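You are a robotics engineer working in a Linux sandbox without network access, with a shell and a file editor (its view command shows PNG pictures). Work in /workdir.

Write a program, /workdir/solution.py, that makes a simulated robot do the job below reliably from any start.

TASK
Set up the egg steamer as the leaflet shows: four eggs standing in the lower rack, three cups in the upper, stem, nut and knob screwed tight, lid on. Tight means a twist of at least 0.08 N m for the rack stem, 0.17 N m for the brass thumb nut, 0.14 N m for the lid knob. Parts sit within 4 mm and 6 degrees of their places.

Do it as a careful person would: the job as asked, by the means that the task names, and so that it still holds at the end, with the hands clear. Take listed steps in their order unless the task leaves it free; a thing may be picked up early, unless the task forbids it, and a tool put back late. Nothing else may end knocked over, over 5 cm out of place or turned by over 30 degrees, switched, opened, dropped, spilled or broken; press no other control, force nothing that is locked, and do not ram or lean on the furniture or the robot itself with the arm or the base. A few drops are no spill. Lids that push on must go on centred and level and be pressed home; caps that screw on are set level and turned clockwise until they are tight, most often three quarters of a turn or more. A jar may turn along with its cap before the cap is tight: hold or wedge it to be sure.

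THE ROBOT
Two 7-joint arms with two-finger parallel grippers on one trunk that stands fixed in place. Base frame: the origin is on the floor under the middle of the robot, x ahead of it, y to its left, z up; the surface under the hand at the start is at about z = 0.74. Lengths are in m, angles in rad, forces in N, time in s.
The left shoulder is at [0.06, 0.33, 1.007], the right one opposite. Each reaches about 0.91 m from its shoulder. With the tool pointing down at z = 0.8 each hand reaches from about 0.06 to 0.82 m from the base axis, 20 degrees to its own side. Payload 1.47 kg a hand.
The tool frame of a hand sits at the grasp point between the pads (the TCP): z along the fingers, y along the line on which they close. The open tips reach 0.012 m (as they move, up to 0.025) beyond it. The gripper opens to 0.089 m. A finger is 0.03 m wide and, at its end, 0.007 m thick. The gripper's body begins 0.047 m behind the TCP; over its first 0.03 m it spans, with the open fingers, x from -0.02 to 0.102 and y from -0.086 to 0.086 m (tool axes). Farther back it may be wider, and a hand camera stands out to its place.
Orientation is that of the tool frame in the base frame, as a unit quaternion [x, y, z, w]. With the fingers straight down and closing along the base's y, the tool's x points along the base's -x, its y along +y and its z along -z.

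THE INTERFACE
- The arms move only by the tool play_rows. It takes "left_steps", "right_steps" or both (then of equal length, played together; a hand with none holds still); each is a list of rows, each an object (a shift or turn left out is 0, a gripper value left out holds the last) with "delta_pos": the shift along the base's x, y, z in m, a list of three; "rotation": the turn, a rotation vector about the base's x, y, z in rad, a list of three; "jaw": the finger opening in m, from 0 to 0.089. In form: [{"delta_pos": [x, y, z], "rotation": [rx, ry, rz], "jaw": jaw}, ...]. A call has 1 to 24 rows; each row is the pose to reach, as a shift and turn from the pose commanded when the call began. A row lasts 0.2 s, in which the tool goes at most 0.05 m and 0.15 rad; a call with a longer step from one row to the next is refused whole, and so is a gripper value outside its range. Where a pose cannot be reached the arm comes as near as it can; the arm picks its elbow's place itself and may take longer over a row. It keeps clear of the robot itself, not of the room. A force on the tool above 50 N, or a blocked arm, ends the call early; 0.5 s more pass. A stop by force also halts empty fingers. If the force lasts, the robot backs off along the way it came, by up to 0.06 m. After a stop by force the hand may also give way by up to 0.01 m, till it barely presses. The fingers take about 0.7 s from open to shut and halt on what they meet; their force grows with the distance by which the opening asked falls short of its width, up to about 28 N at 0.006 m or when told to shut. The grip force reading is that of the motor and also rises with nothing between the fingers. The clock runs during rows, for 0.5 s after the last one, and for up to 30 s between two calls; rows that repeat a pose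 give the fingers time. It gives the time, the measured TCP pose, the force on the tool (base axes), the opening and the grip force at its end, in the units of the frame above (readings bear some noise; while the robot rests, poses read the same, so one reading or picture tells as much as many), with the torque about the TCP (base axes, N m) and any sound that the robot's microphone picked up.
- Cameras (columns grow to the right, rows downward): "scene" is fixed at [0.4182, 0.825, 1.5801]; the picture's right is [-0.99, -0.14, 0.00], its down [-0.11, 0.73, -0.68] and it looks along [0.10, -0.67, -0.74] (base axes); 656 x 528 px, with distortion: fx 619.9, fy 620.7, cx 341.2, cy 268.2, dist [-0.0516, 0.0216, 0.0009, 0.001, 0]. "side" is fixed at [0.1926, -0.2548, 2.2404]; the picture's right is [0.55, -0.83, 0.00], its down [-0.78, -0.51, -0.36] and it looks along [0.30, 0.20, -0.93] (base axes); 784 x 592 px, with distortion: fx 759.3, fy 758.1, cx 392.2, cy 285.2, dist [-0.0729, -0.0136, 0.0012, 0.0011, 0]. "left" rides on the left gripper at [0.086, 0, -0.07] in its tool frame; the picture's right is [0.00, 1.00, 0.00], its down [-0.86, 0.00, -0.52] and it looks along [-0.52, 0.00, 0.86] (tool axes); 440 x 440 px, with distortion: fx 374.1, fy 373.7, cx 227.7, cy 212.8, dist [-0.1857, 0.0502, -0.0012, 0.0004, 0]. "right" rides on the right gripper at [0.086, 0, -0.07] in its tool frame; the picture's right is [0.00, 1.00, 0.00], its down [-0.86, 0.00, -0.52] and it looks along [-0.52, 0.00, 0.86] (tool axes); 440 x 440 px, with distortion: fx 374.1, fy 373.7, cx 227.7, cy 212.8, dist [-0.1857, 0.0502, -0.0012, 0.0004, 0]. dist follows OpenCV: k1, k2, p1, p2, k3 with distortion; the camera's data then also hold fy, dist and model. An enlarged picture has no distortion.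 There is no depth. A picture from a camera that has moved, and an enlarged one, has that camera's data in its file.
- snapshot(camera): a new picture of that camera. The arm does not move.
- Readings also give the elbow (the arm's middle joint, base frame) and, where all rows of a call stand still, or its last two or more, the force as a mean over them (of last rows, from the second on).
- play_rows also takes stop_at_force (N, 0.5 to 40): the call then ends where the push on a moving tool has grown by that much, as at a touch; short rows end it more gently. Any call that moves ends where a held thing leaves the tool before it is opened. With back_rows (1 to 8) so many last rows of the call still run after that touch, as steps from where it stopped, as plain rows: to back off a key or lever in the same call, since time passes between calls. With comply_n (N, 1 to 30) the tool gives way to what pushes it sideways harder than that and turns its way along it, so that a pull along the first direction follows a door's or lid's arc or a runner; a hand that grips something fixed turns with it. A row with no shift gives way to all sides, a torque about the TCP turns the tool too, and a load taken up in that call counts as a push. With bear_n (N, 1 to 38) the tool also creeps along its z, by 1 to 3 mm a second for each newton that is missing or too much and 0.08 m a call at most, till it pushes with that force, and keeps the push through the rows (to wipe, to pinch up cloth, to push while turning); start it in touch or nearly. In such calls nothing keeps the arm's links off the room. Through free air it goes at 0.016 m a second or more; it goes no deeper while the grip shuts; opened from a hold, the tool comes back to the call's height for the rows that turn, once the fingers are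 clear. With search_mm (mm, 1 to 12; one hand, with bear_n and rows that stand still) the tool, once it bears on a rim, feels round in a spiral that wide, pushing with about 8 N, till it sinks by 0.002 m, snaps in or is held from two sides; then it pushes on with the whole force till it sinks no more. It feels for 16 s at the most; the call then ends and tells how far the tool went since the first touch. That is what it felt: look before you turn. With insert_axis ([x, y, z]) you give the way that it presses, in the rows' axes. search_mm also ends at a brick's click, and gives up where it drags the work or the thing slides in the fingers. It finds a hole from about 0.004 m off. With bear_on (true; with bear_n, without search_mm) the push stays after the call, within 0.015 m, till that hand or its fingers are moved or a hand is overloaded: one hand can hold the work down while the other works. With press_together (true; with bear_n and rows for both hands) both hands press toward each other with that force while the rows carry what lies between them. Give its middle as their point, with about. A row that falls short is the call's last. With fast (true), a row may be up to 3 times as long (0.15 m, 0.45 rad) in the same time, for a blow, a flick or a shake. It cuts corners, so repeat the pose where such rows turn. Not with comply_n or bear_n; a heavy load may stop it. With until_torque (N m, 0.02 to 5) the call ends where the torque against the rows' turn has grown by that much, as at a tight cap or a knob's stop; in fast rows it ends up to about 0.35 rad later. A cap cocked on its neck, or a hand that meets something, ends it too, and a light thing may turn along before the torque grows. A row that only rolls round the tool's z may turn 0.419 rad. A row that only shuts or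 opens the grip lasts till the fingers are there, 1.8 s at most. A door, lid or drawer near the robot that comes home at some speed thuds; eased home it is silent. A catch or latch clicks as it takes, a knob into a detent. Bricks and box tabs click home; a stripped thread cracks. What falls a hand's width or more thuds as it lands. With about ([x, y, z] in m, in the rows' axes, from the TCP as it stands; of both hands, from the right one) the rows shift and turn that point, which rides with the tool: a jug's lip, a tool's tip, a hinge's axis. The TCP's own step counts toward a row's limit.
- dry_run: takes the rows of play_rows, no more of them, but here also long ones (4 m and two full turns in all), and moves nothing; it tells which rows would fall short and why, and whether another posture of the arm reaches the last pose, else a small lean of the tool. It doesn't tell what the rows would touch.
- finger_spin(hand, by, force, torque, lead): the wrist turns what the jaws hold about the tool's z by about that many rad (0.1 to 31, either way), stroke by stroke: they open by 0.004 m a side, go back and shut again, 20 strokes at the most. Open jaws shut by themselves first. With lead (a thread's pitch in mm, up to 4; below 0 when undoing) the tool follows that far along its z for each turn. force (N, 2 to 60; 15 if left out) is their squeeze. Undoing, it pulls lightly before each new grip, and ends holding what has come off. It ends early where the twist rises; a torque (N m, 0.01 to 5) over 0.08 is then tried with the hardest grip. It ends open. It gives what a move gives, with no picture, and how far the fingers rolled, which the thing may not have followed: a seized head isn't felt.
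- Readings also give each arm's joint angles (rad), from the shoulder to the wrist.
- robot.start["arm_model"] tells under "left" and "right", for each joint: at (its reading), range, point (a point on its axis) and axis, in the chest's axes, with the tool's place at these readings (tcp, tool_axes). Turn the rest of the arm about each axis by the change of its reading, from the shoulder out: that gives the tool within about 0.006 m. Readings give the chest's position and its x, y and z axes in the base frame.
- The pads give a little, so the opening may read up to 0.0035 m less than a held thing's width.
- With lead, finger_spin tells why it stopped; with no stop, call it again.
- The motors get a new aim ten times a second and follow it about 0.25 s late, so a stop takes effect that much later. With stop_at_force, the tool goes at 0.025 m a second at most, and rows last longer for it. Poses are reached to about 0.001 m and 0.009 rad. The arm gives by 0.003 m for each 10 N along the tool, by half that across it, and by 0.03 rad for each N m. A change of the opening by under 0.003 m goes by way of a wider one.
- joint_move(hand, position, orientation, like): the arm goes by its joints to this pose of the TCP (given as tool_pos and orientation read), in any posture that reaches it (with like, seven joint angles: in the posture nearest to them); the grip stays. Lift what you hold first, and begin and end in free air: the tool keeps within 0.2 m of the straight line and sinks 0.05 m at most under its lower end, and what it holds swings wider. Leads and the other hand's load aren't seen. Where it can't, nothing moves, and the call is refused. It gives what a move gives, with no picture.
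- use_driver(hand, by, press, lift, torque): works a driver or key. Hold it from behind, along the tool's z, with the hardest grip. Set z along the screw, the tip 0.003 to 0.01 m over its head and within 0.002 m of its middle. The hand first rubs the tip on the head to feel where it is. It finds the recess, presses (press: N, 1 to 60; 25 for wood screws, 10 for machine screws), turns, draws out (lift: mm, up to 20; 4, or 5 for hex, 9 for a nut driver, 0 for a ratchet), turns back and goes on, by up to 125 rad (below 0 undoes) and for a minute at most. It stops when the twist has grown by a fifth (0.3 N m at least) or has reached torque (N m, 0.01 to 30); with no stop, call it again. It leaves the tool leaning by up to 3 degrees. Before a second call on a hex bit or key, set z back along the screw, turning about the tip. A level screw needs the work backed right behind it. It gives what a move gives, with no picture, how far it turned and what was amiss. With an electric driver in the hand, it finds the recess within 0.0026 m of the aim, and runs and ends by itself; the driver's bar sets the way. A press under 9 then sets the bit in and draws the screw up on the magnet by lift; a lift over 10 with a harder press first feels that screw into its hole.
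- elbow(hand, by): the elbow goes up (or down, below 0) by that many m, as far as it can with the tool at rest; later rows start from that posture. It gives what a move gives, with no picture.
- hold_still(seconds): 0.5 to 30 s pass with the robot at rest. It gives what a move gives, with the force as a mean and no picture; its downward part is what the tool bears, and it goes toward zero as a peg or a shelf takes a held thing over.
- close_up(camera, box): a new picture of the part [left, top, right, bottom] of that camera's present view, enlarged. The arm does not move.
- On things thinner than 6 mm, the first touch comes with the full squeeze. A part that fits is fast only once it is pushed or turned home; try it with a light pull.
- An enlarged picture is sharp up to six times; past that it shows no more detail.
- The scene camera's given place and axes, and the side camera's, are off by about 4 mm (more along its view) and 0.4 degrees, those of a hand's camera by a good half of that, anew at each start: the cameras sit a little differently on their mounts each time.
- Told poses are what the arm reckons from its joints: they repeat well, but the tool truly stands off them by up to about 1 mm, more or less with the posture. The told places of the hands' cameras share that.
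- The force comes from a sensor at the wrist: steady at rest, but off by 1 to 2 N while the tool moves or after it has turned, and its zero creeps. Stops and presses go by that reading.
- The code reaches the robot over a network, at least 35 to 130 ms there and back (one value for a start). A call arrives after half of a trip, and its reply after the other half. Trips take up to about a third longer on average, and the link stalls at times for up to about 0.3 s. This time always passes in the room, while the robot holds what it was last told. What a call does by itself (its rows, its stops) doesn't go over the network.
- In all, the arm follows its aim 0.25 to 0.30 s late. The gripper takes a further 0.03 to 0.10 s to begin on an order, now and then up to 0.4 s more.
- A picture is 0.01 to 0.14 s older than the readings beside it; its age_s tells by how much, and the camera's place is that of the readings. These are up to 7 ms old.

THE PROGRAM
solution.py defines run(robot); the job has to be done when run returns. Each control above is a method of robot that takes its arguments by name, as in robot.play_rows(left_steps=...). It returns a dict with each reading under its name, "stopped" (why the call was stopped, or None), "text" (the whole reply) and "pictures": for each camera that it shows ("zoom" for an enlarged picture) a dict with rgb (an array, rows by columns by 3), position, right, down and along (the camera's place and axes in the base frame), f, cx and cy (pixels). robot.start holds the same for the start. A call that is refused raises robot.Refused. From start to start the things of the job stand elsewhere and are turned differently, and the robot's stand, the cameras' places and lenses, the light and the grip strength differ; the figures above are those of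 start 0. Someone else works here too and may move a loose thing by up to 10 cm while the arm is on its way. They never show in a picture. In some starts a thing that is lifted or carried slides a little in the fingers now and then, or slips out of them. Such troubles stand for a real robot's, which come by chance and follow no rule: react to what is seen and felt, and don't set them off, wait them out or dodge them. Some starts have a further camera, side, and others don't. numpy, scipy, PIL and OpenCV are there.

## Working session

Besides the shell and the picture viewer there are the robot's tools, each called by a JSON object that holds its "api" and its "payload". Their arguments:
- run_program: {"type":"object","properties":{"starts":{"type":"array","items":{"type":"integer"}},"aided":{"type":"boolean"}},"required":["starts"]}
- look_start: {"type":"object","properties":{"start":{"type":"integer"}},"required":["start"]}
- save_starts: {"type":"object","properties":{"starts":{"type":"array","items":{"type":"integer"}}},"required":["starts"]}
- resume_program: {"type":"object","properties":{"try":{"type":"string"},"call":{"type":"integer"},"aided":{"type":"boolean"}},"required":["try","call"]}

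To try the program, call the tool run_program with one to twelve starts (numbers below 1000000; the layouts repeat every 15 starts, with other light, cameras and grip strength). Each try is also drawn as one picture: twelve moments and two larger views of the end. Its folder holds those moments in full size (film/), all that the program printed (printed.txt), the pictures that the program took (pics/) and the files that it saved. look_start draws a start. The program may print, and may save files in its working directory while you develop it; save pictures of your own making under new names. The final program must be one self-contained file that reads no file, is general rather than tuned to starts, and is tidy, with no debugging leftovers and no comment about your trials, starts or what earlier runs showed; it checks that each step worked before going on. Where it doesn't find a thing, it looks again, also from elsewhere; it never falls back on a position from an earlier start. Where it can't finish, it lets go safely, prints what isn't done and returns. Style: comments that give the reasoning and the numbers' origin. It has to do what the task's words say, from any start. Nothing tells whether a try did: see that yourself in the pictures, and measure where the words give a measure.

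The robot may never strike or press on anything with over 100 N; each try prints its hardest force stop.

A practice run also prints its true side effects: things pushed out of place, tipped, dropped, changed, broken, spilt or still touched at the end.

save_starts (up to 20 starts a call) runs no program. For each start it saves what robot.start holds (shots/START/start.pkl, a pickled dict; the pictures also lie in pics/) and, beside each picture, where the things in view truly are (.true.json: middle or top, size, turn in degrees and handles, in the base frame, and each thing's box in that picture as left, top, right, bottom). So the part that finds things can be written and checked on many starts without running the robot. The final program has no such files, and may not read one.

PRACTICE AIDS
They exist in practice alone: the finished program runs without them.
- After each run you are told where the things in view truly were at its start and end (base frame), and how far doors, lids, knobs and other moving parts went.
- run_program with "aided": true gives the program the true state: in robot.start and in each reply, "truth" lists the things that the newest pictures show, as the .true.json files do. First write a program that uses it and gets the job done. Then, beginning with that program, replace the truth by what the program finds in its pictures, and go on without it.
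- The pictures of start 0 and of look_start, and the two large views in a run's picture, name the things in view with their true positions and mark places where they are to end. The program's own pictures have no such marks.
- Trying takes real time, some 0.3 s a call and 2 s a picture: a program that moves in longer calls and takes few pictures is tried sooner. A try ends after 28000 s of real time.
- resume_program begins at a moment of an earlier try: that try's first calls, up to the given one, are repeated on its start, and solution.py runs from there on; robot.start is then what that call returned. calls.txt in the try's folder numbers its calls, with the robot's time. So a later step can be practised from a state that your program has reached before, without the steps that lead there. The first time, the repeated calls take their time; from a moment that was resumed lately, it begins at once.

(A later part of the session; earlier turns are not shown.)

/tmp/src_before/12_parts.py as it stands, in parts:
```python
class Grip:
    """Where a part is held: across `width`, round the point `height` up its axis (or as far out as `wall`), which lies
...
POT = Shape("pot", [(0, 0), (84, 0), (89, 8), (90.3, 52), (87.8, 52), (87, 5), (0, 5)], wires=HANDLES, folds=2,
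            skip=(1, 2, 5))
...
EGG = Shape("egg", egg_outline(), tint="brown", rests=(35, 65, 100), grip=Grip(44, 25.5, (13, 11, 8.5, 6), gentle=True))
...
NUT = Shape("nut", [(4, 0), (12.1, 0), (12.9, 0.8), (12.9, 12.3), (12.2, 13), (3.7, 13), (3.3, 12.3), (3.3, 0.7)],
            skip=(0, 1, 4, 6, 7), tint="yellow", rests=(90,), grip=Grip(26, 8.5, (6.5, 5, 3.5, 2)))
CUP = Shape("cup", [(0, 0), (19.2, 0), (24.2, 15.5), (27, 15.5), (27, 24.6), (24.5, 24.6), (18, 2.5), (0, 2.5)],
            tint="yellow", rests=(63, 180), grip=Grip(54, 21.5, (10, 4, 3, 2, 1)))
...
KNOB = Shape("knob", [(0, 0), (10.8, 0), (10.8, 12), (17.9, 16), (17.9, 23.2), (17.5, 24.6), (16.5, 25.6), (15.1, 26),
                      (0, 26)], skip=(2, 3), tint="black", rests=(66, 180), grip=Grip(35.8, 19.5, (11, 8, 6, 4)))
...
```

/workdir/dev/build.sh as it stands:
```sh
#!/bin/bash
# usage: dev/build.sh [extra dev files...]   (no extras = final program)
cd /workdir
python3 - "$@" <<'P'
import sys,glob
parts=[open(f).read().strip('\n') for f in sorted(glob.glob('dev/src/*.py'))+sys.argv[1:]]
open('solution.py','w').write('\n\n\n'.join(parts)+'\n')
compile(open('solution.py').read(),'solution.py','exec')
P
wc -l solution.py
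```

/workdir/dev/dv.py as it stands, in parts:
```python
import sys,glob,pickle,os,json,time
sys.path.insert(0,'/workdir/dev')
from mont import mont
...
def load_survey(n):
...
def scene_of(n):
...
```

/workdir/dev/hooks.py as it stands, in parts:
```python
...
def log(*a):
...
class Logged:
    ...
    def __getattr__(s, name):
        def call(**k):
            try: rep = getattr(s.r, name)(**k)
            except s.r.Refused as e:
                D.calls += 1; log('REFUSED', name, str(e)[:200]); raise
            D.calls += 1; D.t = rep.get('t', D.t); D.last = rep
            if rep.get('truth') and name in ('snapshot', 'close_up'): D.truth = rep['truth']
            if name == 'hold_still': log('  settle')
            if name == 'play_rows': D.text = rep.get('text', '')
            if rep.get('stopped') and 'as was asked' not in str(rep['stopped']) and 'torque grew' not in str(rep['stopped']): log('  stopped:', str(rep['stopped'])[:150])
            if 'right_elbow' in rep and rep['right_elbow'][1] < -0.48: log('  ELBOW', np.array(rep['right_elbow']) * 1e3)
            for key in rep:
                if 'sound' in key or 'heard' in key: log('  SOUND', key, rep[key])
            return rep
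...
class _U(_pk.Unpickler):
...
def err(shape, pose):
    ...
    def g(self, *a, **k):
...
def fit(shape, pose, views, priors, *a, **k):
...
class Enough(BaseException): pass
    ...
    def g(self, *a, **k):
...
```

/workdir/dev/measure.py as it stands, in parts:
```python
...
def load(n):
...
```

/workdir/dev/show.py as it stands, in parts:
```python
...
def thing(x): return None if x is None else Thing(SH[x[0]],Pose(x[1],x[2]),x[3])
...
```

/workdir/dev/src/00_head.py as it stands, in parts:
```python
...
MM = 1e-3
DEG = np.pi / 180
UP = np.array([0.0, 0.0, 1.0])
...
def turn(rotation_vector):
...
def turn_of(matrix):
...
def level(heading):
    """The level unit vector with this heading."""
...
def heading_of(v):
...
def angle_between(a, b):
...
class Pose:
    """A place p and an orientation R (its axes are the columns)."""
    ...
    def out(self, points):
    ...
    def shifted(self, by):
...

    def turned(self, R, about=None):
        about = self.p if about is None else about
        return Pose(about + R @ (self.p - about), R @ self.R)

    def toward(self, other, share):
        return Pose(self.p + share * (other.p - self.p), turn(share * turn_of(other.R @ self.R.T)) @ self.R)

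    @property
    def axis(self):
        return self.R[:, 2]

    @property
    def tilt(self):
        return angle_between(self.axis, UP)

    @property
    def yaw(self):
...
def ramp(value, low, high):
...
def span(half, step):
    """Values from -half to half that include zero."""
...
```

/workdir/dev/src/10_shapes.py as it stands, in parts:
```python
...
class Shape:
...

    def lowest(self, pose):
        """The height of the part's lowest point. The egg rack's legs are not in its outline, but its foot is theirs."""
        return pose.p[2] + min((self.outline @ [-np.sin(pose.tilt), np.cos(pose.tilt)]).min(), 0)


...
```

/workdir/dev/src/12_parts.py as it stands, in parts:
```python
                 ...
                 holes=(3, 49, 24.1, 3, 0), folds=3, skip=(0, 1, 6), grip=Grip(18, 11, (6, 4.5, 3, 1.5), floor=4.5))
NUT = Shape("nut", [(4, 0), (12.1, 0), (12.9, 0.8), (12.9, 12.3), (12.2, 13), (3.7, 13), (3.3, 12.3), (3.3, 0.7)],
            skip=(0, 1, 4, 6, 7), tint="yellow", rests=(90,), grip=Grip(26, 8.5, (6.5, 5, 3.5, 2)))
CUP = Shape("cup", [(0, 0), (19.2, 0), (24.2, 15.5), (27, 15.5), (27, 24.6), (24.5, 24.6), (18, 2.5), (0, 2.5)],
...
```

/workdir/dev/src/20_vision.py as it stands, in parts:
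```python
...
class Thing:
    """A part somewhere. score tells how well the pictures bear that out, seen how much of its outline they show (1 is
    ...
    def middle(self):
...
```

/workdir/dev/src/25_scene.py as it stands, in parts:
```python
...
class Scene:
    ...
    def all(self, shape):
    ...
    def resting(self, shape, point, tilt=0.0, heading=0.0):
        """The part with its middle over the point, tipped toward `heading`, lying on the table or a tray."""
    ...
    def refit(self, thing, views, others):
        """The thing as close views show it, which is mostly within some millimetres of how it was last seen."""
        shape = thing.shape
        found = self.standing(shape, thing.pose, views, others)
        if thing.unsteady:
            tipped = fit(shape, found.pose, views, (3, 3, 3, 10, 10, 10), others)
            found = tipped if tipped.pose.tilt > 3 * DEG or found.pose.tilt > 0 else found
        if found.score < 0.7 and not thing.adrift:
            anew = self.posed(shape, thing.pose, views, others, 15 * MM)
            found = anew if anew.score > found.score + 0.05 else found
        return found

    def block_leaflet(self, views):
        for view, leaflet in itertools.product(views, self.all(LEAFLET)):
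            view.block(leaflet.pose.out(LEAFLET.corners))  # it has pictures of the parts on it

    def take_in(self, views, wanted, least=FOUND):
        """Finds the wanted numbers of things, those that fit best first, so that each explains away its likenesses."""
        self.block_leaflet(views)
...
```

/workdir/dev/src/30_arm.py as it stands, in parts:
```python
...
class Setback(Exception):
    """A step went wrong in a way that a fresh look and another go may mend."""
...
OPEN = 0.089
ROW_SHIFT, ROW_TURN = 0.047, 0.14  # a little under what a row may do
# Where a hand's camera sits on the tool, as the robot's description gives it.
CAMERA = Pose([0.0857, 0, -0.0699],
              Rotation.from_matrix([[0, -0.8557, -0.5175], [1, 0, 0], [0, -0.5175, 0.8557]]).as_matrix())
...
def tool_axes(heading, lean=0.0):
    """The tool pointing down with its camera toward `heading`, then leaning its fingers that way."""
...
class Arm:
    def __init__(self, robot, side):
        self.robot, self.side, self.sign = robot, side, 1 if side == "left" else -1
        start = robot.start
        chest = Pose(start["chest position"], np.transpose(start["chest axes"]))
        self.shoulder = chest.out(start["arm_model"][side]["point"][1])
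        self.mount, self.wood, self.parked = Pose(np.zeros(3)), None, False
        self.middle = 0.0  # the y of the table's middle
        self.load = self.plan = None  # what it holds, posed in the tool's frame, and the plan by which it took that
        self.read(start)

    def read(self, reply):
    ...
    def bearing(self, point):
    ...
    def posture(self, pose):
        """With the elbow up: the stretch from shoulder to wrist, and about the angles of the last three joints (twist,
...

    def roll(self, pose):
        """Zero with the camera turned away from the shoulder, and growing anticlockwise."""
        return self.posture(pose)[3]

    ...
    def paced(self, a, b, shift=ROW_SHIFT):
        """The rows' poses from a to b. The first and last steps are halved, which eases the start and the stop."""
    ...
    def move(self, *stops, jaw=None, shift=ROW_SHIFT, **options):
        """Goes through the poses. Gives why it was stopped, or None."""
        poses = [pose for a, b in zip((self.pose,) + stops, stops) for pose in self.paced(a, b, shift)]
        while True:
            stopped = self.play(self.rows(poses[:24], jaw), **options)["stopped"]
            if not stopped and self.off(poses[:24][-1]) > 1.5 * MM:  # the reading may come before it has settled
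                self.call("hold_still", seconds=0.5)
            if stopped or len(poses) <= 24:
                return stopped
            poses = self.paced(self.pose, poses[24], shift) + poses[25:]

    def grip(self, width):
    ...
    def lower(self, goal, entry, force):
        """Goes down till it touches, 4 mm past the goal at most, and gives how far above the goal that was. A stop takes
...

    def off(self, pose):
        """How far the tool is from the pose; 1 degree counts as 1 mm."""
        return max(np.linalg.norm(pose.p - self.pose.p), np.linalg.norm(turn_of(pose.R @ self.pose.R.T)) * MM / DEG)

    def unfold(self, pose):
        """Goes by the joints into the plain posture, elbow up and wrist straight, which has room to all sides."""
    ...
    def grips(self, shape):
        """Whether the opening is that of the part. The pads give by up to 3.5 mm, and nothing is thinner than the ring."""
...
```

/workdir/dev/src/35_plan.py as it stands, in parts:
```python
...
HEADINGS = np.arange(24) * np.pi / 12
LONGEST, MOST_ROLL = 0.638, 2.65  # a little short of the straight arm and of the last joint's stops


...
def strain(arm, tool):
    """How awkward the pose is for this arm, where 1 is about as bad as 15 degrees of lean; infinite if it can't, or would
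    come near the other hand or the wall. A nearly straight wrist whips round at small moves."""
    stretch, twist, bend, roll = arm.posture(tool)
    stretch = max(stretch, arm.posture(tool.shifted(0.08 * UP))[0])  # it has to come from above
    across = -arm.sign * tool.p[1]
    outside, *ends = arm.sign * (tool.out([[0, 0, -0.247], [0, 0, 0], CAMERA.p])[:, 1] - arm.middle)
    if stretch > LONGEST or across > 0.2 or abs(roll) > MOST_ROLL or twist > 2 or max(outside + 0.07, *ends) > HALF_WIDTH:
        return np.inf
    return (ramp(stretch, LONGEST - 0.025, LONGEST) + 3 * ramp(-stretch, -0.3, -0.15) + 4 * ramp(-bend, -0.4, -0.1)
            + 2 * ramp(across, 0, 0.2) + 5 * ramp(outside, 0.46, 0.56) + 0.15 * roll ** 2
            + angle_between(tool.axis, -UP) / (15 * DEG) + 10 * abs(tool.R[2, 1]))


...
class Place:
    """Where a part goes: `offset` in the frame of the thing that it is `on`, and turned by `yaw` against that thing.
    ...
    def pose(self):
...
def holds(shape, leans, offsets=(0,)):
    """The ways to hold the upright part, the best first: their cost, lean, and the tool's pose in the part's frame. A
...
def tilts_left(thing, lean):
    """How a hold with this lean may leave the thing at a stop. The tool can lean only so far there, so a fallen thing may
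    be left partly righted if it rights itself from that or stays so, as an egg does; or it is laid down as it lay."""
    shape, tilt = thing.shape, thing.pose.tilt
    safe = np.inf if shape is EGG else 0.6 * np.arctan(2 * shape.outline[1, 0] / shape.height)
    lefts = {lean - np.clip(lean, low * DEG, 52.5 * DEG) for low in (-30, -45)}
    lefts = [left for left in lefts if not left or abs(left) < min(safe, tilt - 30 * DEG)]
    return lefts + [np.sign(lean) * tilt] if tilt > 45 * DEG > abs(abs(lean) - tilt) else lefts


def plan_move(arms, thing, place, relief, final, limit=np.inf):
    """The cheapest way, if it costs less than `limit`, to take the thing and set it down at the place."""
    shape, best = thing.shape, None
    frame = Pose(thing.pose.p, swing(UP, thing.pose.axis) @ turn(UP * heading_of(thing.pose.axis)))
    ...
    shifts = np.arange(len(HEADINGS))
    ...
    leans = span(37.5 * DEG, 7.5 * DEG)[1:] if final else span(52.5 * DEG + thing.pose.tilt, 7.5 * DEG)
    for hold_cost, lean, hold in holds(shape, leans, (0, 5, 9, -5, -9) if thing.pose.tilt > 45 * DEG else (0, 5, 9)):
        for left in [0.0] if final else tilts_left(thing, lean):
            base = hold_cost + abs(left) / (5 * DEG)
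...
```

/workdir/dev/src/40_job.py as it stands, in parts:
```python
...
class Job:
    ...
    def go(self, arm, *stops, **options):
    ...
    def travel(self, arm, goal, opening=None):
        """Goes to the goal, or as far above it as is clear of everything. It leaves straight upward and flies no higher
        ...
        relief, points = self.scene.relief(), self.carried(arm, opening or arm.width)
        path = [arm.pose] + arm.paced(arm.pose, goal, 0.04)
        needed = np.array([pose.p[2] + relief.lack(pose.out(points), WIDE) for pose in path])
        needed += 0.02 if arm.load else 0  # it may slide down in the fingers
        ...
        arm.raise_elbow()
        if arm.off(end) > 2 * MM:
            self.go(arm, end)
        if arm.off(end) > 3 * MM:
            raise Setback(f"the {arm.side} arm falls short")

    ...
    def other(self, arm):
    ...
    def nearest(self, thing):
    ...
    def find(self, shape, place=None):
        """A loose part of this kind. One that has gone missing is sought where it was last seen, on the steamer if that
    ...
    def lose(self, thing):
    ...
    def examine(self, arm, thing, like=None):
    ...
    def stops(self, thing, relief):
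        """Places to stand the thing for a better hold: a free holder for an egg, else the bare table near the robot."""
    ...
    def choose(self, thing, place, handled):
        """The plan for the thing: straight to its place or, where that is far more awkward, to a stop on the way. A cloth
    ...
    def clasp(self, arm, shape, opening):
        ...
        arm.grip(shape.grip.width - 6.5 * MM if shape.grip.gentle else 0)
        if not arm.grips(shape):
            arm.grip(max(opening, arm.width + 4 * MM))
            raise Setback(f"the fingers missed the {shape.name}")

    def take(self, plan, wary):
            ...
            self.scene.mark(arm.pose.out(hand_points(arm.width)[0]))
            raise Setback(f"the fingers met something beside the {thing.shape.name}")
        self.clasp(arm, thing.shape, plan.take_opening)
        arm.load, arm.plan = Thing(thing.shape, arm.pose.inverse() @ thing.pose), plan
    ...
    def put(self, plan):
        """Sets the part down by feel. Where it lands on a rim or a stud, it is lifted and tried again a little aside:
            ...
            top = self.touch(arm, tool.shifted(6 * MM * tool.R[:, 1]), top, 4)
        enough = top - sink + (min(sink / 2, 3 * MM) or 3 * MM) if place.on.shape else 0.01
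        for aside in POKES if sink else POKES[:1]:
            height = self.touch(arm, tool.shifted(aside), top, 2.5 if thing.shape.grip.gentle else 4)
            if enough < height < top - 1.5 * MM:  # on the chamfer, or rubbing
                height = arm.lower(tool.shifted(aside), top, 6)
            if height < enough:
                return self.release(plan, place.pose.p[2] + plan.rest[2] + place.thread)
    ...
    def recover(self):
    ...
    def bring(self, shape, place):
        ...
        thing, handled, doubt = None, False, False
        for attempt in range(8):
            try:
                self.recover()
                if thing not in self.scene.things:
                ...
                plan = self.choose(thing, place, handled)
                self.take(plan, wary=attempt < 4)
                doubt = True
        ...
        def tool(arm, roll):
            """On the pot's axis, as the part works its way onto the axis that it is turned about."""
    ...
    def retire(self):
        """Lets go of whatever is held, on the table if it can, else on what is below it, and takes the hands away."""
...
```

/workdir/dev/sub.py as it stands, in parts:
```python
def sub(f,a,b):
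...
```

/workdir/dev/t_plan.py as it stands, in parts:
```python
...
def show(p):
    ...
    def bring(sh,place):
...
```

```bash
cd /workdir; cat dev/sub.py; cat > /tmp/ed1.py <<'E'
import sys; sys.path.insert(0,'/workdir/dev')
from sub import sub
# shapes: swapping ends
sub('10','''    def lowest(self, pose):''','''    def over(self, pose):
        """The pose with its ends swapped."""
        return pose.turned(turn(np.pi * pose.R[:, 0]), pose.out(self.middle))

    def lowest(self, pose):''')
sub('12','''NUT = Shape("nut", [(4, 0), (12.1, 0), (12.9, 0.8), (12.9, 12.3), (12.2, 13), (3.7, 13), (3.3, 12.3), (3.3, 0.7)],
            skip=(0, 1, 4, 6, 7),''','''NUT = Shape("nut", [(3.7, 0), (12.2, 0), (12.9, 0.7), (12.9, 12.3), (12.2, 13), (3.7, 13), (3.3, 12.3), (3.3, 0.7)],
            skip=(1, 4, 6, 7),''')
sub('25','''            found = anew if anew.score > found.score + 0.05 else found
        return found
''','''            found = anew if anew.score > found.score + 0.05 else found
        if shape is NUT and found.pose.axis @ thing.pose.axis < -0.5:  # its ends look alike, so what is known is kept
            found.pose = shape.over(found.pose)
        if shape is EGG and len(views) > 1:  # the wrong way round it fits nearly as well, so the doubt goes to upright
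            over = shape.over(found.pose).shifted(-5 * MM * found.pose.axis)
            found = max(found, fit(shape, over, views, (3, 3, 3, 10, 10, 10), others),
                        key=lambda egg: egg.score - 0.025 * egg.pose.tilt / np.pi)
        return found
''')
# arm
sub('30','''        self.middle = 0.0  # the y of the table's middle
''','''        self.middle = 0.0  # the y of the table's middle
        self.shunned = []  # poses of the tool at which it has failed
''')
sub('30','''ROW_SHIFT, ROW_TURN = 0.047, 0.14  # a little under what a row may do
''','''ROW_SHIFT, ROW_TURN = 0.047, 0.14  # a little under what a row may do
LONGEST, MOST_ROLL = 0.638, 2.65  # a little short of the straight arm and of the last joint's stops
''')
sub('35','''LONGEST, MOST_ROLL = 0.638, 2.65  # a little short of the straight arm and of the last joint's stops
''','')
sub('30','''    def roll(self, pose):''','''    def stretch(self, pose):
        """The most that the arm stretches on coming to the pose from above."""
        return max(self.posture(pose.shifted(UP * height))[0] for height in (0, 0.08))

    def drawn_in(self, pose):
        """The pose, brought toward the shoulder if it lies out of reach."""
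        return pose.shifted(-level(self.bearing(pose.p)) * max(self.stretch(pose) - LONGEST, 0))

    def roll(self, pose):''')
sub('30','''    def off(self, pose):
        """How far the tool is from the pose; 1 degree counts as 1 mm."""
        return max(np.linalg.norm(pose.p - self.pose.p), np.linalg.norm(turn_of(pose.R @ self.pose.R.T)) * MM / DEG)

''','')
sub('00','''    @property
    def axis(self):''','''    def off(self, other):
        """How far it is from the other pose; 1 degree counts as 1 mm."""
        return max(np.linalg.norm(other.p - self.p), np.linalg.norm(turn_of(other.R @ self.R.T)) * MM / DEG)

    @property
    def axis(self):''')
sub('30','self.off(poses[:24][-1])','self.pose.off(poses[:24][-1])')
sub('35','''    stretch, twist, bend, roll = arm.posture(tool)
    stretch = max(stretch, arm.posture(tool.shifted(0.08 * UP))[0])  # it has to come from above
''','''    stretch, (_, twist, bend, roll) = arm.stretch(tool), arm.posture(tool)
''')
sub('35','''            + angle_between(tool.axis, -UP) / (15 * DEG) + 10 * abs(tool.R[2, 1]))''',
'''            + angle_between(tool.axis, -UP) / (15 * DEG) + 10 * abs(tool.R[2, 1]) + 2 * ramp(-tool.R[2, 0], 0.4, 0.6)
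            + 3 * sum(tool.off(pose) < 20 * MM for pose in arm.shunned))''')
sub('35','''come near the other hand or the wall. A nearly straight wrist whips round at small moves."""''',
'''come near the other hand or the wall. A nearly straight wrist whips round at small moves, and a lean toward the
    camera's side brings that close to the table."""''')
sub('40','''        path = [arm.pose] + arm.paced(arm.pose, goal, 0.04)
''','''        path = [arm.pose] + [arm.drawn_in(pose) for pose in arm.paced(arm.pose, goal, 0.04)[:-1]] + [goal]
''')
sub('40','''        if arm.off(end) > 2 * MM:
            self.go(arm, end)
        if arm.off(end) > 3 * MM:
            raise''','''        if arm.pose.off(end) > 2 * MM:
            self.go(arm, end)
        if arm.pose.off(end) > 3 * MM:
            arm.shunned.append(goal)
            raise''')
sub('40','''        if not arm.grips(shape):
            arm.grip(max(opening''','''        if not arm.grips(shape):
            arm.shunned.append(arm.pose)
            arm.grip(max(opening''')
sub('40','''            raise Setback(f"the fingers met something beside the {thing.shape.name}")
''','''            raise Setback(f"the fingers met something beside the {thing.shape.name}")
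''')
# planner: upside down
sub('35','''    be left partly righted if it rights itself from that or stays so, as an egg does; or it is laid down as it lay."""
''','''    be left partly righted if it rights itself from that or stays so, as an egg does; or it is laid down as it lay. What
    stands on its head is first laid on its side."""
''')
sub('35','''    lefts = [left for left in lefts if not left or abs(left) < min(safe, tilt - 30 * DEG)]
''','''    lefts = [left for left in lefts if not left or abs(left) < min(safe, tilt - 30 * DEG)
             or (tilt > 135 * DEG and abs(left) < 100 * DEG)]
''')
sub('35','''    for hold_cost, lean, hold in holds(shape, leans, (0, 5, 9, -5, -9) if thing.pose.tilt > 45 * DEG else (0, 5, 9)):
''','''    offsets = (0, 5, 9) + (-5, -9) * (thing.pose.tilt > 45 * DEG) + (-13, 13) * (thing.pose.tilt > 135 * DEG)
    for hold_cost, lean, hold in holds(shape, leans, offsets):
''')
# put
sub('40','''        enough = top - sink + (min(sink / 2, 3 * MM) or 3 * MM) if place.on.shape else 0.01
''','''        enough = top - sink + (min(sink / 2, 3 * MM) or 3 * MM) if place.on in self.built else 0.01
''')
sub('40','''            if enough < height < top - 1.5 * MM:  # on the chamfer, or rubbing
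                height = arm.lower(tool.shifted(aside), top, 6)
''','''            if height < top - 1.5 * MM and (height > enough or thing.shape is NUT):  # on the chamfer, or rubbing
                height = arm.lower(tool.shifted(aside), top, 6)
            if thing.shape is NUT and place.thread and height < top - sink - 3 * MM:  # its thread bites from one end only
                arm.load.pose = NUT.over(arm.load.pose)
                raise Setback("the nut is the wrong way up")
''')
sub('40','for attempt in range(8):\n            try:\n                self.recover()','for attempt in range(12):\n            try:\n                self.recover()')
sub('40','self.take(plan, wary=attempt < 4)','self.take(plan, wary=attempt % 4 < 3)')
E
python3 /tmp/ed1.py; grep -n "\.off(" dev/src/*.py dev/hooks.py | cut -c1-120; cat dev/dv.py | head -40
```

```text
def sub(f,a,b):
    f=f if '/' in f else __import__('glob').glob(f'/workdir/dev/src/{f}*.py')[0]
    s=open(f).read(); assert s.count(a)==1,(f,a[:60],s.count(a)); open(f,'w').write(s.replace(a,b))
dev/src/30_arm.py:139:            if not stopped and self.pose.off(poses[:24][-1]) > 1.5 * MM:  # the reading may come b
dev/src/35_plan.py:63:            + 3 * sum(tool.off(pose) < 20 * MM for pose in arm.shunned))
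dev/src/40_job.py:67:        if arm.pose.off(end) > 2 * MM:
dev/src/40_job.py:69:        if arm.pose.off(end) > 3 * MM:
import sys,glob,pickle,os,json,time
sys.path.insert(0,'/workdir/dev')
from mont import mont
for _f in sorted(glob.glob('/workdir/dev/src/*.py')): exec(compile(open(_f).read(),_f,'exec'))
np.set_printoptions(precision=2,suppress=True,linewidth=170)
def draw(view,items,scale=1,plain=False):
    im=cv2.resize(view.rgb[:,:,::-1],None,fx=scale,fy=scale,interpolation=cv2.INTER_CUBIC)
    for sh,pose in items:
        o=view.outline(sh,pose,5.0,plain)
        for u in o[1][view.sees(pose.out(o[0]))]:
            u=(u+0.5)*scale-0.5
            cv2.circle(im,(int(u[0]*16),int(u[1]*16)),10,(0,255,0),-1,cv2.LINE_AA,4)
    return im
def load_survey(n):
    d=pickle.load(open(glob.glob(f'/workdir/runs/0[01][90]_start{n}/survey.pkl')[0],'rb'))
    class RB: start=d['start']
    arms={s:Arm(RB,s) for s in ('left','right')}
    for s,a in arms.items(): a.calibrate(d['start']['pictures'][s])
    views=[];T={}
    for t,s,p,a,tr in d['views']:
        A=arms[s]; A.pose=Pose(a['p'],a['R']); A.width=a['w']; v=A.view_of(p); v.tag=t; views.append(v)
        if not v.blocked[2:-2,2:-2].any(): v.blocked[265:,:115]=1; v.blocked[265:,335:]=1
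        for x in tr:
            if not any(y['name']==x['name'] and np.linalg.norm(np.subtract(y['centre'],x['centre']))<0.004 for y in T.values()): T[len(T)]=x
    return arms,views,list(T.values())
def rect(v,z,x0,x1,y0,y1,res=0.001):
    Y,X=np.meshgrid(np.arange(y1,y0,-res),np.arange(x1,x0,-res)); P=np.dstack([X,Y,X*0+z]); px=v.project(P)
    return v.sample(v.rgb,px)[:,:,::-1]*v.shows(px)[...,None]
def tri(views,pix):
    A=np.zeros((3,3));b=np.zeros(3)
    for v,p in zip(views,pix):
        r=v.rays([p])[0]; M=np.eye(3)-np.outer(r,r); A+=M; b+=M@v.camera.p
    return np.linalg.solve(A,b)
NAMES={'steamer pot':POT,'egg rack':EGG_RACK,'steamer ring':RING,'cup rack':CUP_RACK,'glass steamer lid':LID,'brown hen egg':EGG,'poaching cup':CUP,'rack stem':STEM,'brass thumb nut':NUT,'lid knob':KNOB}
def tpose(t):
    sh=NAMES[t['name']]; return upright(np.array(t['centre'])-UP*sh.height/2,(t['yaw']+90)*DEG)
def scene_of(n):
    L,c,k=pickle.load(open(f'/tmp/scene{n}.pkl','rb')); S=Scene(lambda: None); S.clutter=c; S.known=k
    by={s.name:s for s in list(NEEDED)+[TRAY,LEAFLET,EGG_HOLDER]}
    S.things=[Thing(by[a],Pose(p,R),s) for a,p,R,s in L]; return S
```

```bash
cd /workdir; cat > /tmp/ed2.py <<'E'
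import sys; sys.path.insert(0,'/workdir/dev')
from sub import sub
sub('35','''A nearly straight wrist whips round at small moves, and a lean toward the
    camera's side brings that close to the table."""''','''A nearly straight wrist whips round at small moves, and tipping the hand
    toward its camera brings that close to the table."""''')
sub('35','''    leans = span(37.5 * DEG, 7.5 * DEG)[1:] if final else span(52.5 * DEG + thing.pose.tilt, 7.5 * DEG)
''','''    leans = span(37.5 * DEG, 7.5 * DEG)[1:] if final else span(np.pi, 7.5 * DEG)
    leans = leans[np.abs(np.abs(leans) - thing.pose.tilt) < 56 * DEG]  # any flatter, and the hand would lie on the table
''')
E
python3 /tmp/ed2.py; cat > dev/t_flip.py <<'E'
exec(open('/workdir/dev/t_plan.py').read().split("for n in map")[0])
n=17
for sh,tilt in ((NUT,180),(NUT,90),(CUP,180),(CUP,63),(KNOB,180),(KNOB,66),(EGG,180),(EGG,145)):
  for pt in ([0.42,-0.35],[0.86,-0.1]):
    arms,V,T=load_survey(n); J=object.__new__(Job); J.scene=S=scene_of(n); J.arms=list(arms.values()); J.lost={}
    J.check_in=lambda:None; J.examine=lambda *a:None
    pot=S.all(POT)[0]; J.built=[pot]
    t=S.all(sh)[0]; t.pose=S.resting(sh,np.array(pt),tilt*DEG,0.7); place=Place(pot,UP*0.1); s=f'{sh.name} {tilt} {pt}:'
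    for k in range(5):
        t0=time.time()
        try: p=J.choose(t,place,k>0)
        except Setback: s+=f' NONE {time.time()-t0:.0f}s'; break
        s+=' '+show(p)+f' {time.time()-t0:.0f}s |'; t.pose=p.aim
        if p.place is place: break
        if sh is not EGG: t.pose=S.resting(sh,t.middle,sh.rests[0] if t.pose.tilt>45*DEG else 0,heading_of(t.pose.axis))
    print(s,flush=True)
E
python3 dev/t_flip.py
```

```text
Traceback (most recent call last):
  File "/workdir/dev/t_flip.py", line 11, in <module>
    try: p=J.choose(t,place,k>0)
           ~~~~~~~~^^^^^^^^^^^^^
  File "/workdir/dev/src/40_job.py", line 285, in choose
    plan = plan_move(self.arms, thing, place, relief, True)
  File "/workdir/dev/src/35_plan.py", line 137, in plan_move
    offsets = (0, 5, 9) + (-5, -9) * (thing.pose.tilt > 45 * DEG) + (-13, 13) * (thing.pose.tilt > 135 * DEG)
                          ~~~~~~~~~^~~~~~~~~~~~~~~~~~~~~~~~~~~~~~
TypeError: can't multiply sequence by non-int of type 'numpy.bool'
```

```bash
cd /workdir; cat > /tmp/ed2.py <<'E'
import sys; sys.path.insert(0,'/workdir/dev')
from sub import sub
sub('35','''    offsets = (0, 5, 9) + (-5, -9) * (thing.pose.tilt > 45 * DEG) + (-13, 13) * (thing.pose.tilt > 135 * DEG)
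''','''    offsets = (0, 5, 9, -5, -9, 13, -13)[:3 if thing.pose.tilt < 45 * DEG else 5 if thing.pose.tilt < 135 * DEG else 7]
''')
E
python3 /tmp/ed2.py; python3 dev/t_flip.py
```

```text
nut 180 [0.42, -0.35]: r c37.5 h-9 l0>h34 l0 d3.5 t180 7s | l c13.5 h-137 l23>h60 l53 o-5 d3.5 t15 8s | r c0.0 h30 l0>h30 l0 d6.5 0s |
nut 180 [0.86, -0.1]: NONE 23s
nut 90 [0.42, -0.35]: r c18.9 h-140 l0>h30 l0 d6.5 t90 11s | l c13.5 h-150 l22>h60 l53 o-5 d3.5 t15 13s | r c0.0 h30 l0>h30 l0 d6.5 0s |
nut 90 [0.86, -0.1]: NONE 33s
cup 180 [0.42, -0.35]: r c38.2 h-9 l0>h34 l0 d2.0 t180 8s | l c6.3 h-137 l26>h-75 l37 d10.0 6s |
cup 180 [0.86, -0.1]: NONE 25s
cup 63 [0.42, -0.35]: r c5.0 h40 l26>h60 l37 d10.0 4s |
cup 63 [0.86, -0.1]: NONE 47s
knob 180 [0.42, -0.35]: r c38.2 h-9 l0>h34 l0 d4.0 t180 4s | l c7.2 h43 l44>h75 l22 o-5 d11.0 3s |
knob 180 [0.86, -0.1]: NONE 18s
knob 66 [0.42, -0.35]: r c6.2 h40 l28>h60 l38 o5 d11.0 3s |
knob 66 [0.86, -0.1]: NONE 32s
egg 180 [0.42, -0.35]: r c35.3 h-9 l23>h109 l52 o-9 d11.0 g10,6 t105 18s | l c15.6 h-71 l45>h-11 l30 o-5 d6.0 t30 8s | l c5.6 h-11 l7>h-131 l22 d13.0 g3,10 3s |
egg 180 [0.86, -0.1]: NONE 87s
egg 145 [0.42, -0.35]: r c27.1 h40 l33>h105 l52 o-9 d11.0 t60 14s | l c6.8 h105 l22>h-75 l37 o5 d8.5 2s |
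egg 145 [0.86, -0.1]: NONE 131s
```

```bash
cd /workdir; cat > /tmp/ed2.py <<'E'
import sys; sys.path.insert(0,'/workdir/dev')
from sub import sub
sub('35','''    lefts = [left for left in lefts if not left or abs(left) < min(safe, tilt - 30 * DEG)
             or (tilt > 135 * DEG and abs(left) < 100 * DEG)]
    return lefts + [np.sign(lean) * tilt] if tilt > 45 * DEG > abs(abs(lean) - tilt) else lefts
''','''    lefts = [left for left in lefts if not left or abs(left) < min(safe, tilt - 30 * DEG)]
    lying = [tilt, 90 * DEG, 97.5 * DEG] if tilt > 135 * DEG else [tilt] if tilt > 45 * DEG else []
    return lefts + [np.sign(lean) * left for left in lying if abs(abs(lean) - left) < 46 * DEG]
''')
sub('35','''< 56 * DEG]  # any flatter''','''< 70 * DEG]  # any flatter''')
sub('35','''            base = hold_cost + abs(left) / (5 * DEG)
''','''            base = hold_cost + np.interp(abs(left) / DEG, [0, 100, 180], [0, 20, 60])  # for the work that is left
''')
sub('35','''    leans = span(37.5 * DEG, 7.5 * DEG)[1:] if final else span(np.pi, 7.5 * DEG)
''','''    leans = span(37.5 * DEG, 7.5 * DEG)[1:] if final else span(min(52.5 * DEG + thing.pose.tilt, np.pi), 7.5 * DEG)
''')
E
python3 /tmp/ed2.py; sed -i 's/\[0.86,-0.1\]/[0.83,0.45]/; s/if sh is not EGG: t.pose=S.resting(sh,t.middle,sh.rests\[0\] if t.pose.tilt>45\*DEG else 0/if sh is not EGG: t.pose=S.resting(sh,t.middle,np.pi if t.pose.tilt>2.4 else sh.rests[0] if t.pose.tilt>45*DEG else 0/' dev/t_flip.py; python3 dev/t_flip.py
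```

```text
nut 180 [0.42, -0.35]: r c61.5 h-9 l0>h34 l0 d3.5 t180 9s | l c35.7 h48 l68>h-50 l15 o-13 d3.5 g3,10 t97 9s | r c13.7 h-50 l30>h60 l30 d5.0 g10,6 t30 8s | r c0.0 h30 l0>h30 l0 d6.5 0s |
nut 180 [0.83, 0.45]: l c70.0 h6 l23>h4 l22 o-13 d2.0 t180 8s | l c35.5 h49 l68>h-37 l15 o-13 d3.5 g3,10 t97 7s | r c13.7 h-37 l30>h60 l30 d5.0 g10,6 t30 11s | r c0.0 h30 l0>h30 l0 d6.5 0s |
nut 90 [0.42, -0.35]: r c18.9 h-140 l0>h30 l0 d6.5 t90 10s | l c10.6 h30 l60>h75 l30 o-5 d5.0 2s |
nut 90 [0.83, 0.45]: l c23.1 h-140 l22>h-45 l22 d6.5 t90 10s | r c13.7 h-45 l30>h60 l30 d5.0 g10,6 t30 12s | r c0.0 h30 l0>h30 l0 d6.5 0s |
cup 180 [0.42, -0.35]: r c62.2 h-9 l0>h34 l0 d2.0 t180 15s | l c37.7 h168 l38>h70 l45 o13 d1.0 t98 18s | r c5.0 h70 l26>h60 l38 d10.0 3s |
cup 180 [0.83, 0.45]: l c38.4 h-129 l38>h64 l45 o13 d1.0 g6,10 t98 9s | r c5.0 h64 l26>h60 l37 d10.0 4s |
cup 63 [0.42, -0.35]: r c5.0 h40 l26>h60 l37 d10.0 4s |
cup 63 [0.83, 0.45]: l c17.1 h40 l20>h60 l53 o9 d4.0 t30 17s | r c0.0 h30 l0>h30 l0 d10.0 0s |
knob 180 [0.42, -0.35]: r c62.2 h-9 l0>h34 l0 d4.0 t180 10s | l c32.6 h48 l60>h-50 l22 o-13 d6.0 t97 8s | r c6.2 h-50 l43>h-60 l22 o-5 d11.0 4s |
knob 180 [0.83, 0.45]: l c32.5 h51 l60>h-41 l22 o-13 d6.0 g6,10 t98 7s | r c6.2 h-41 l44>h-60 l22 o-5 d11.0 2s |
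knob 66 [0.42, -0.35]: r c6.2 h40 l28>h60 l38 o5 d11.0 3s |
knob 66 [0.83, 0.45]: l c18.6 h-140 l24>h-45 l24 d11.0 t66 8s | r c6.2 h-45 l44>h-60 l22 o-5 d11.0 2s |
egg 180 [0.42, -0.35]: r c35.6 h36 l38>h109 l45 o-5 d6.0 t98 13s | l c14.9 h-71 l38>h-11 l30 o-5 d6.0 t30 7s | l c5.6 h-11 l7>h-131 l22 d13.0 g3,10 1s |
egg 180 [0.83, 0.45]: l c27.8 h66 l68>h-11 l22 o-5 d6.0 t90 13s | l c16.4 h-11 l15>h-11 l30 o-5 d6.0 t45 8s | r c8.5 h169 l8>h64 l38 d6.0 g6,10 1s |
egg 145 [0.42, -0.35]: r c27.1 h40 l33>h105 l52 o-9 d11.0 t60 23s | l c6.8 h105 l22>h-75 l37 o5 d8.5 2s |
egg 145 [0.83, 0.45]: l c36.4 h67 l19>h-135 l52 o-5 d6.0 t105 16s | l c16.4 h45 l38>h-15 l30 o-5 d6.0 t38 7s | l c7.1 h-15 l7>h75 l30 d6.0 g6,10 1s |
```

```bash
cd /workdir; cat > dev/t_tumble.py <<'E'
# ---- dev: turns parts over or drops them on the table, to practise righting them ----
def _mirror(shape):
    o = (shape.outline / MM)[::-1] * [1, -1] + [0, shape.height / MM]
    n = len(o); g = shape.grip
    skip = [n - 1 - k for k in {CUP: (), KNOB: (2, 3)}[shape]]
    m = Shape(shape.name, o, skip=skip, tint=shape.tint, rests=(180 - np.degrees(shape.rests[0]), 180),
              grip=Grip(g.width / MM, (shape.height - g.height) / MM, g.depths / MM))
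    return m
def _turn_over(self, shape):
    t = min(self.scene.all(shape), key=lambda t: t.middle[0] + 9 * (t in self.built)); m = _mirror(shape)
    self.examine(self.nearest(t), t)
    t.shape, t.pose = m, shape.over(t.pose)
    stop = self.stops(t, self.scene.relief([t]))[0]
    for k in range(5):
        if t.pose.tilt < 0.3: break
        try:
            self.recover(); t = self.scene.all(m)[0]
            plan = self.choose(t, stop, True); self.take(plan, False); self.put(plan); self.examine(plan.arm, t)
        except Setback: pass
    t.shape, t.pose = shape, shape.over(t.pose)
    self.lose(t)
def _tumble(self, shape):
    global holds
    t = min(self.scene.all(shape), key=lambda t: t.middle[0] + 9 * (t in self.built))
    self.examine(self.nearest(t), t)
    relief = self.scene.relief([t], 0.5); stop = self.stops(t, relief)[0]; h0 = holds
    holds = lambda *a: [h for h in h0(*a) if h[1] > 0.6]
    plan = plan_move(self.arms, t, stop, relief, False); holds = h0
    plan = plan or self.choose(t, stop, True)
    arm = plan.arm; self.take(plan, False)
    goal = min((Pose(stop.pose.p + 0.06 * UP, tool_axes(h, -55 * DEG)) for h in HEADINGS), key=lambda p: strain(arm, p))
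    self.travel(arm, goal); arm.grip(OPEN); arm.call('hold_still', seconds=1.0)
    slipped, arm.load = Thing(shape, arm.pose @ arm.load.pose), None
    self.lose(slipped)
def _assemble(self):
    pot = self.built[0]; mode = int(pot.pose.p[0] * 1e7) % 4
    spots = iter([(0.04, 0, 0.005), (-0.02, 0.035, 0.005), (-0.02, -0.035, 0.005)])
    todo = [[('flag', NUT), ('over', CUP)], [('over', KNOB), ('drop', NUT)], [('drop', CUP), ('drop', KNOB), ('drop', NUT)],
            [('flag', NUT), ('drop', KNOB), ('drop', CUP)]][mode]
    for how, shape in todo:
        log('TEST', how, shape.name); hidden = []
        try:
            if how == 'flag':
                t = self.find(NUT); t.pose = NUT.over(t.pose)
            else: (_turn_over if how == 'over' else _tumble)(self, shape)
            hidden = [t for t in self.scene.all(shape) if how != 'flag' and t not in self.built]
            self.built += hidden
            t = self.bring(shape, Place(pot, next(spots)))
            log('RESULT', how, shape.name, err(shape, t.pose))
        except (Setback, Failure) as e: log('RESULT', how, shape.name, 'FAILED', e); self.retire()
        self.built = [t for t in self.built if t not in hidden]
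Job.assemble = _assemble
E
cp -r dev/src dev/snap/src_030; dev/build.sh dev/t_tumble.py dev/hooks.py
```

```text
2082 solution.py
```

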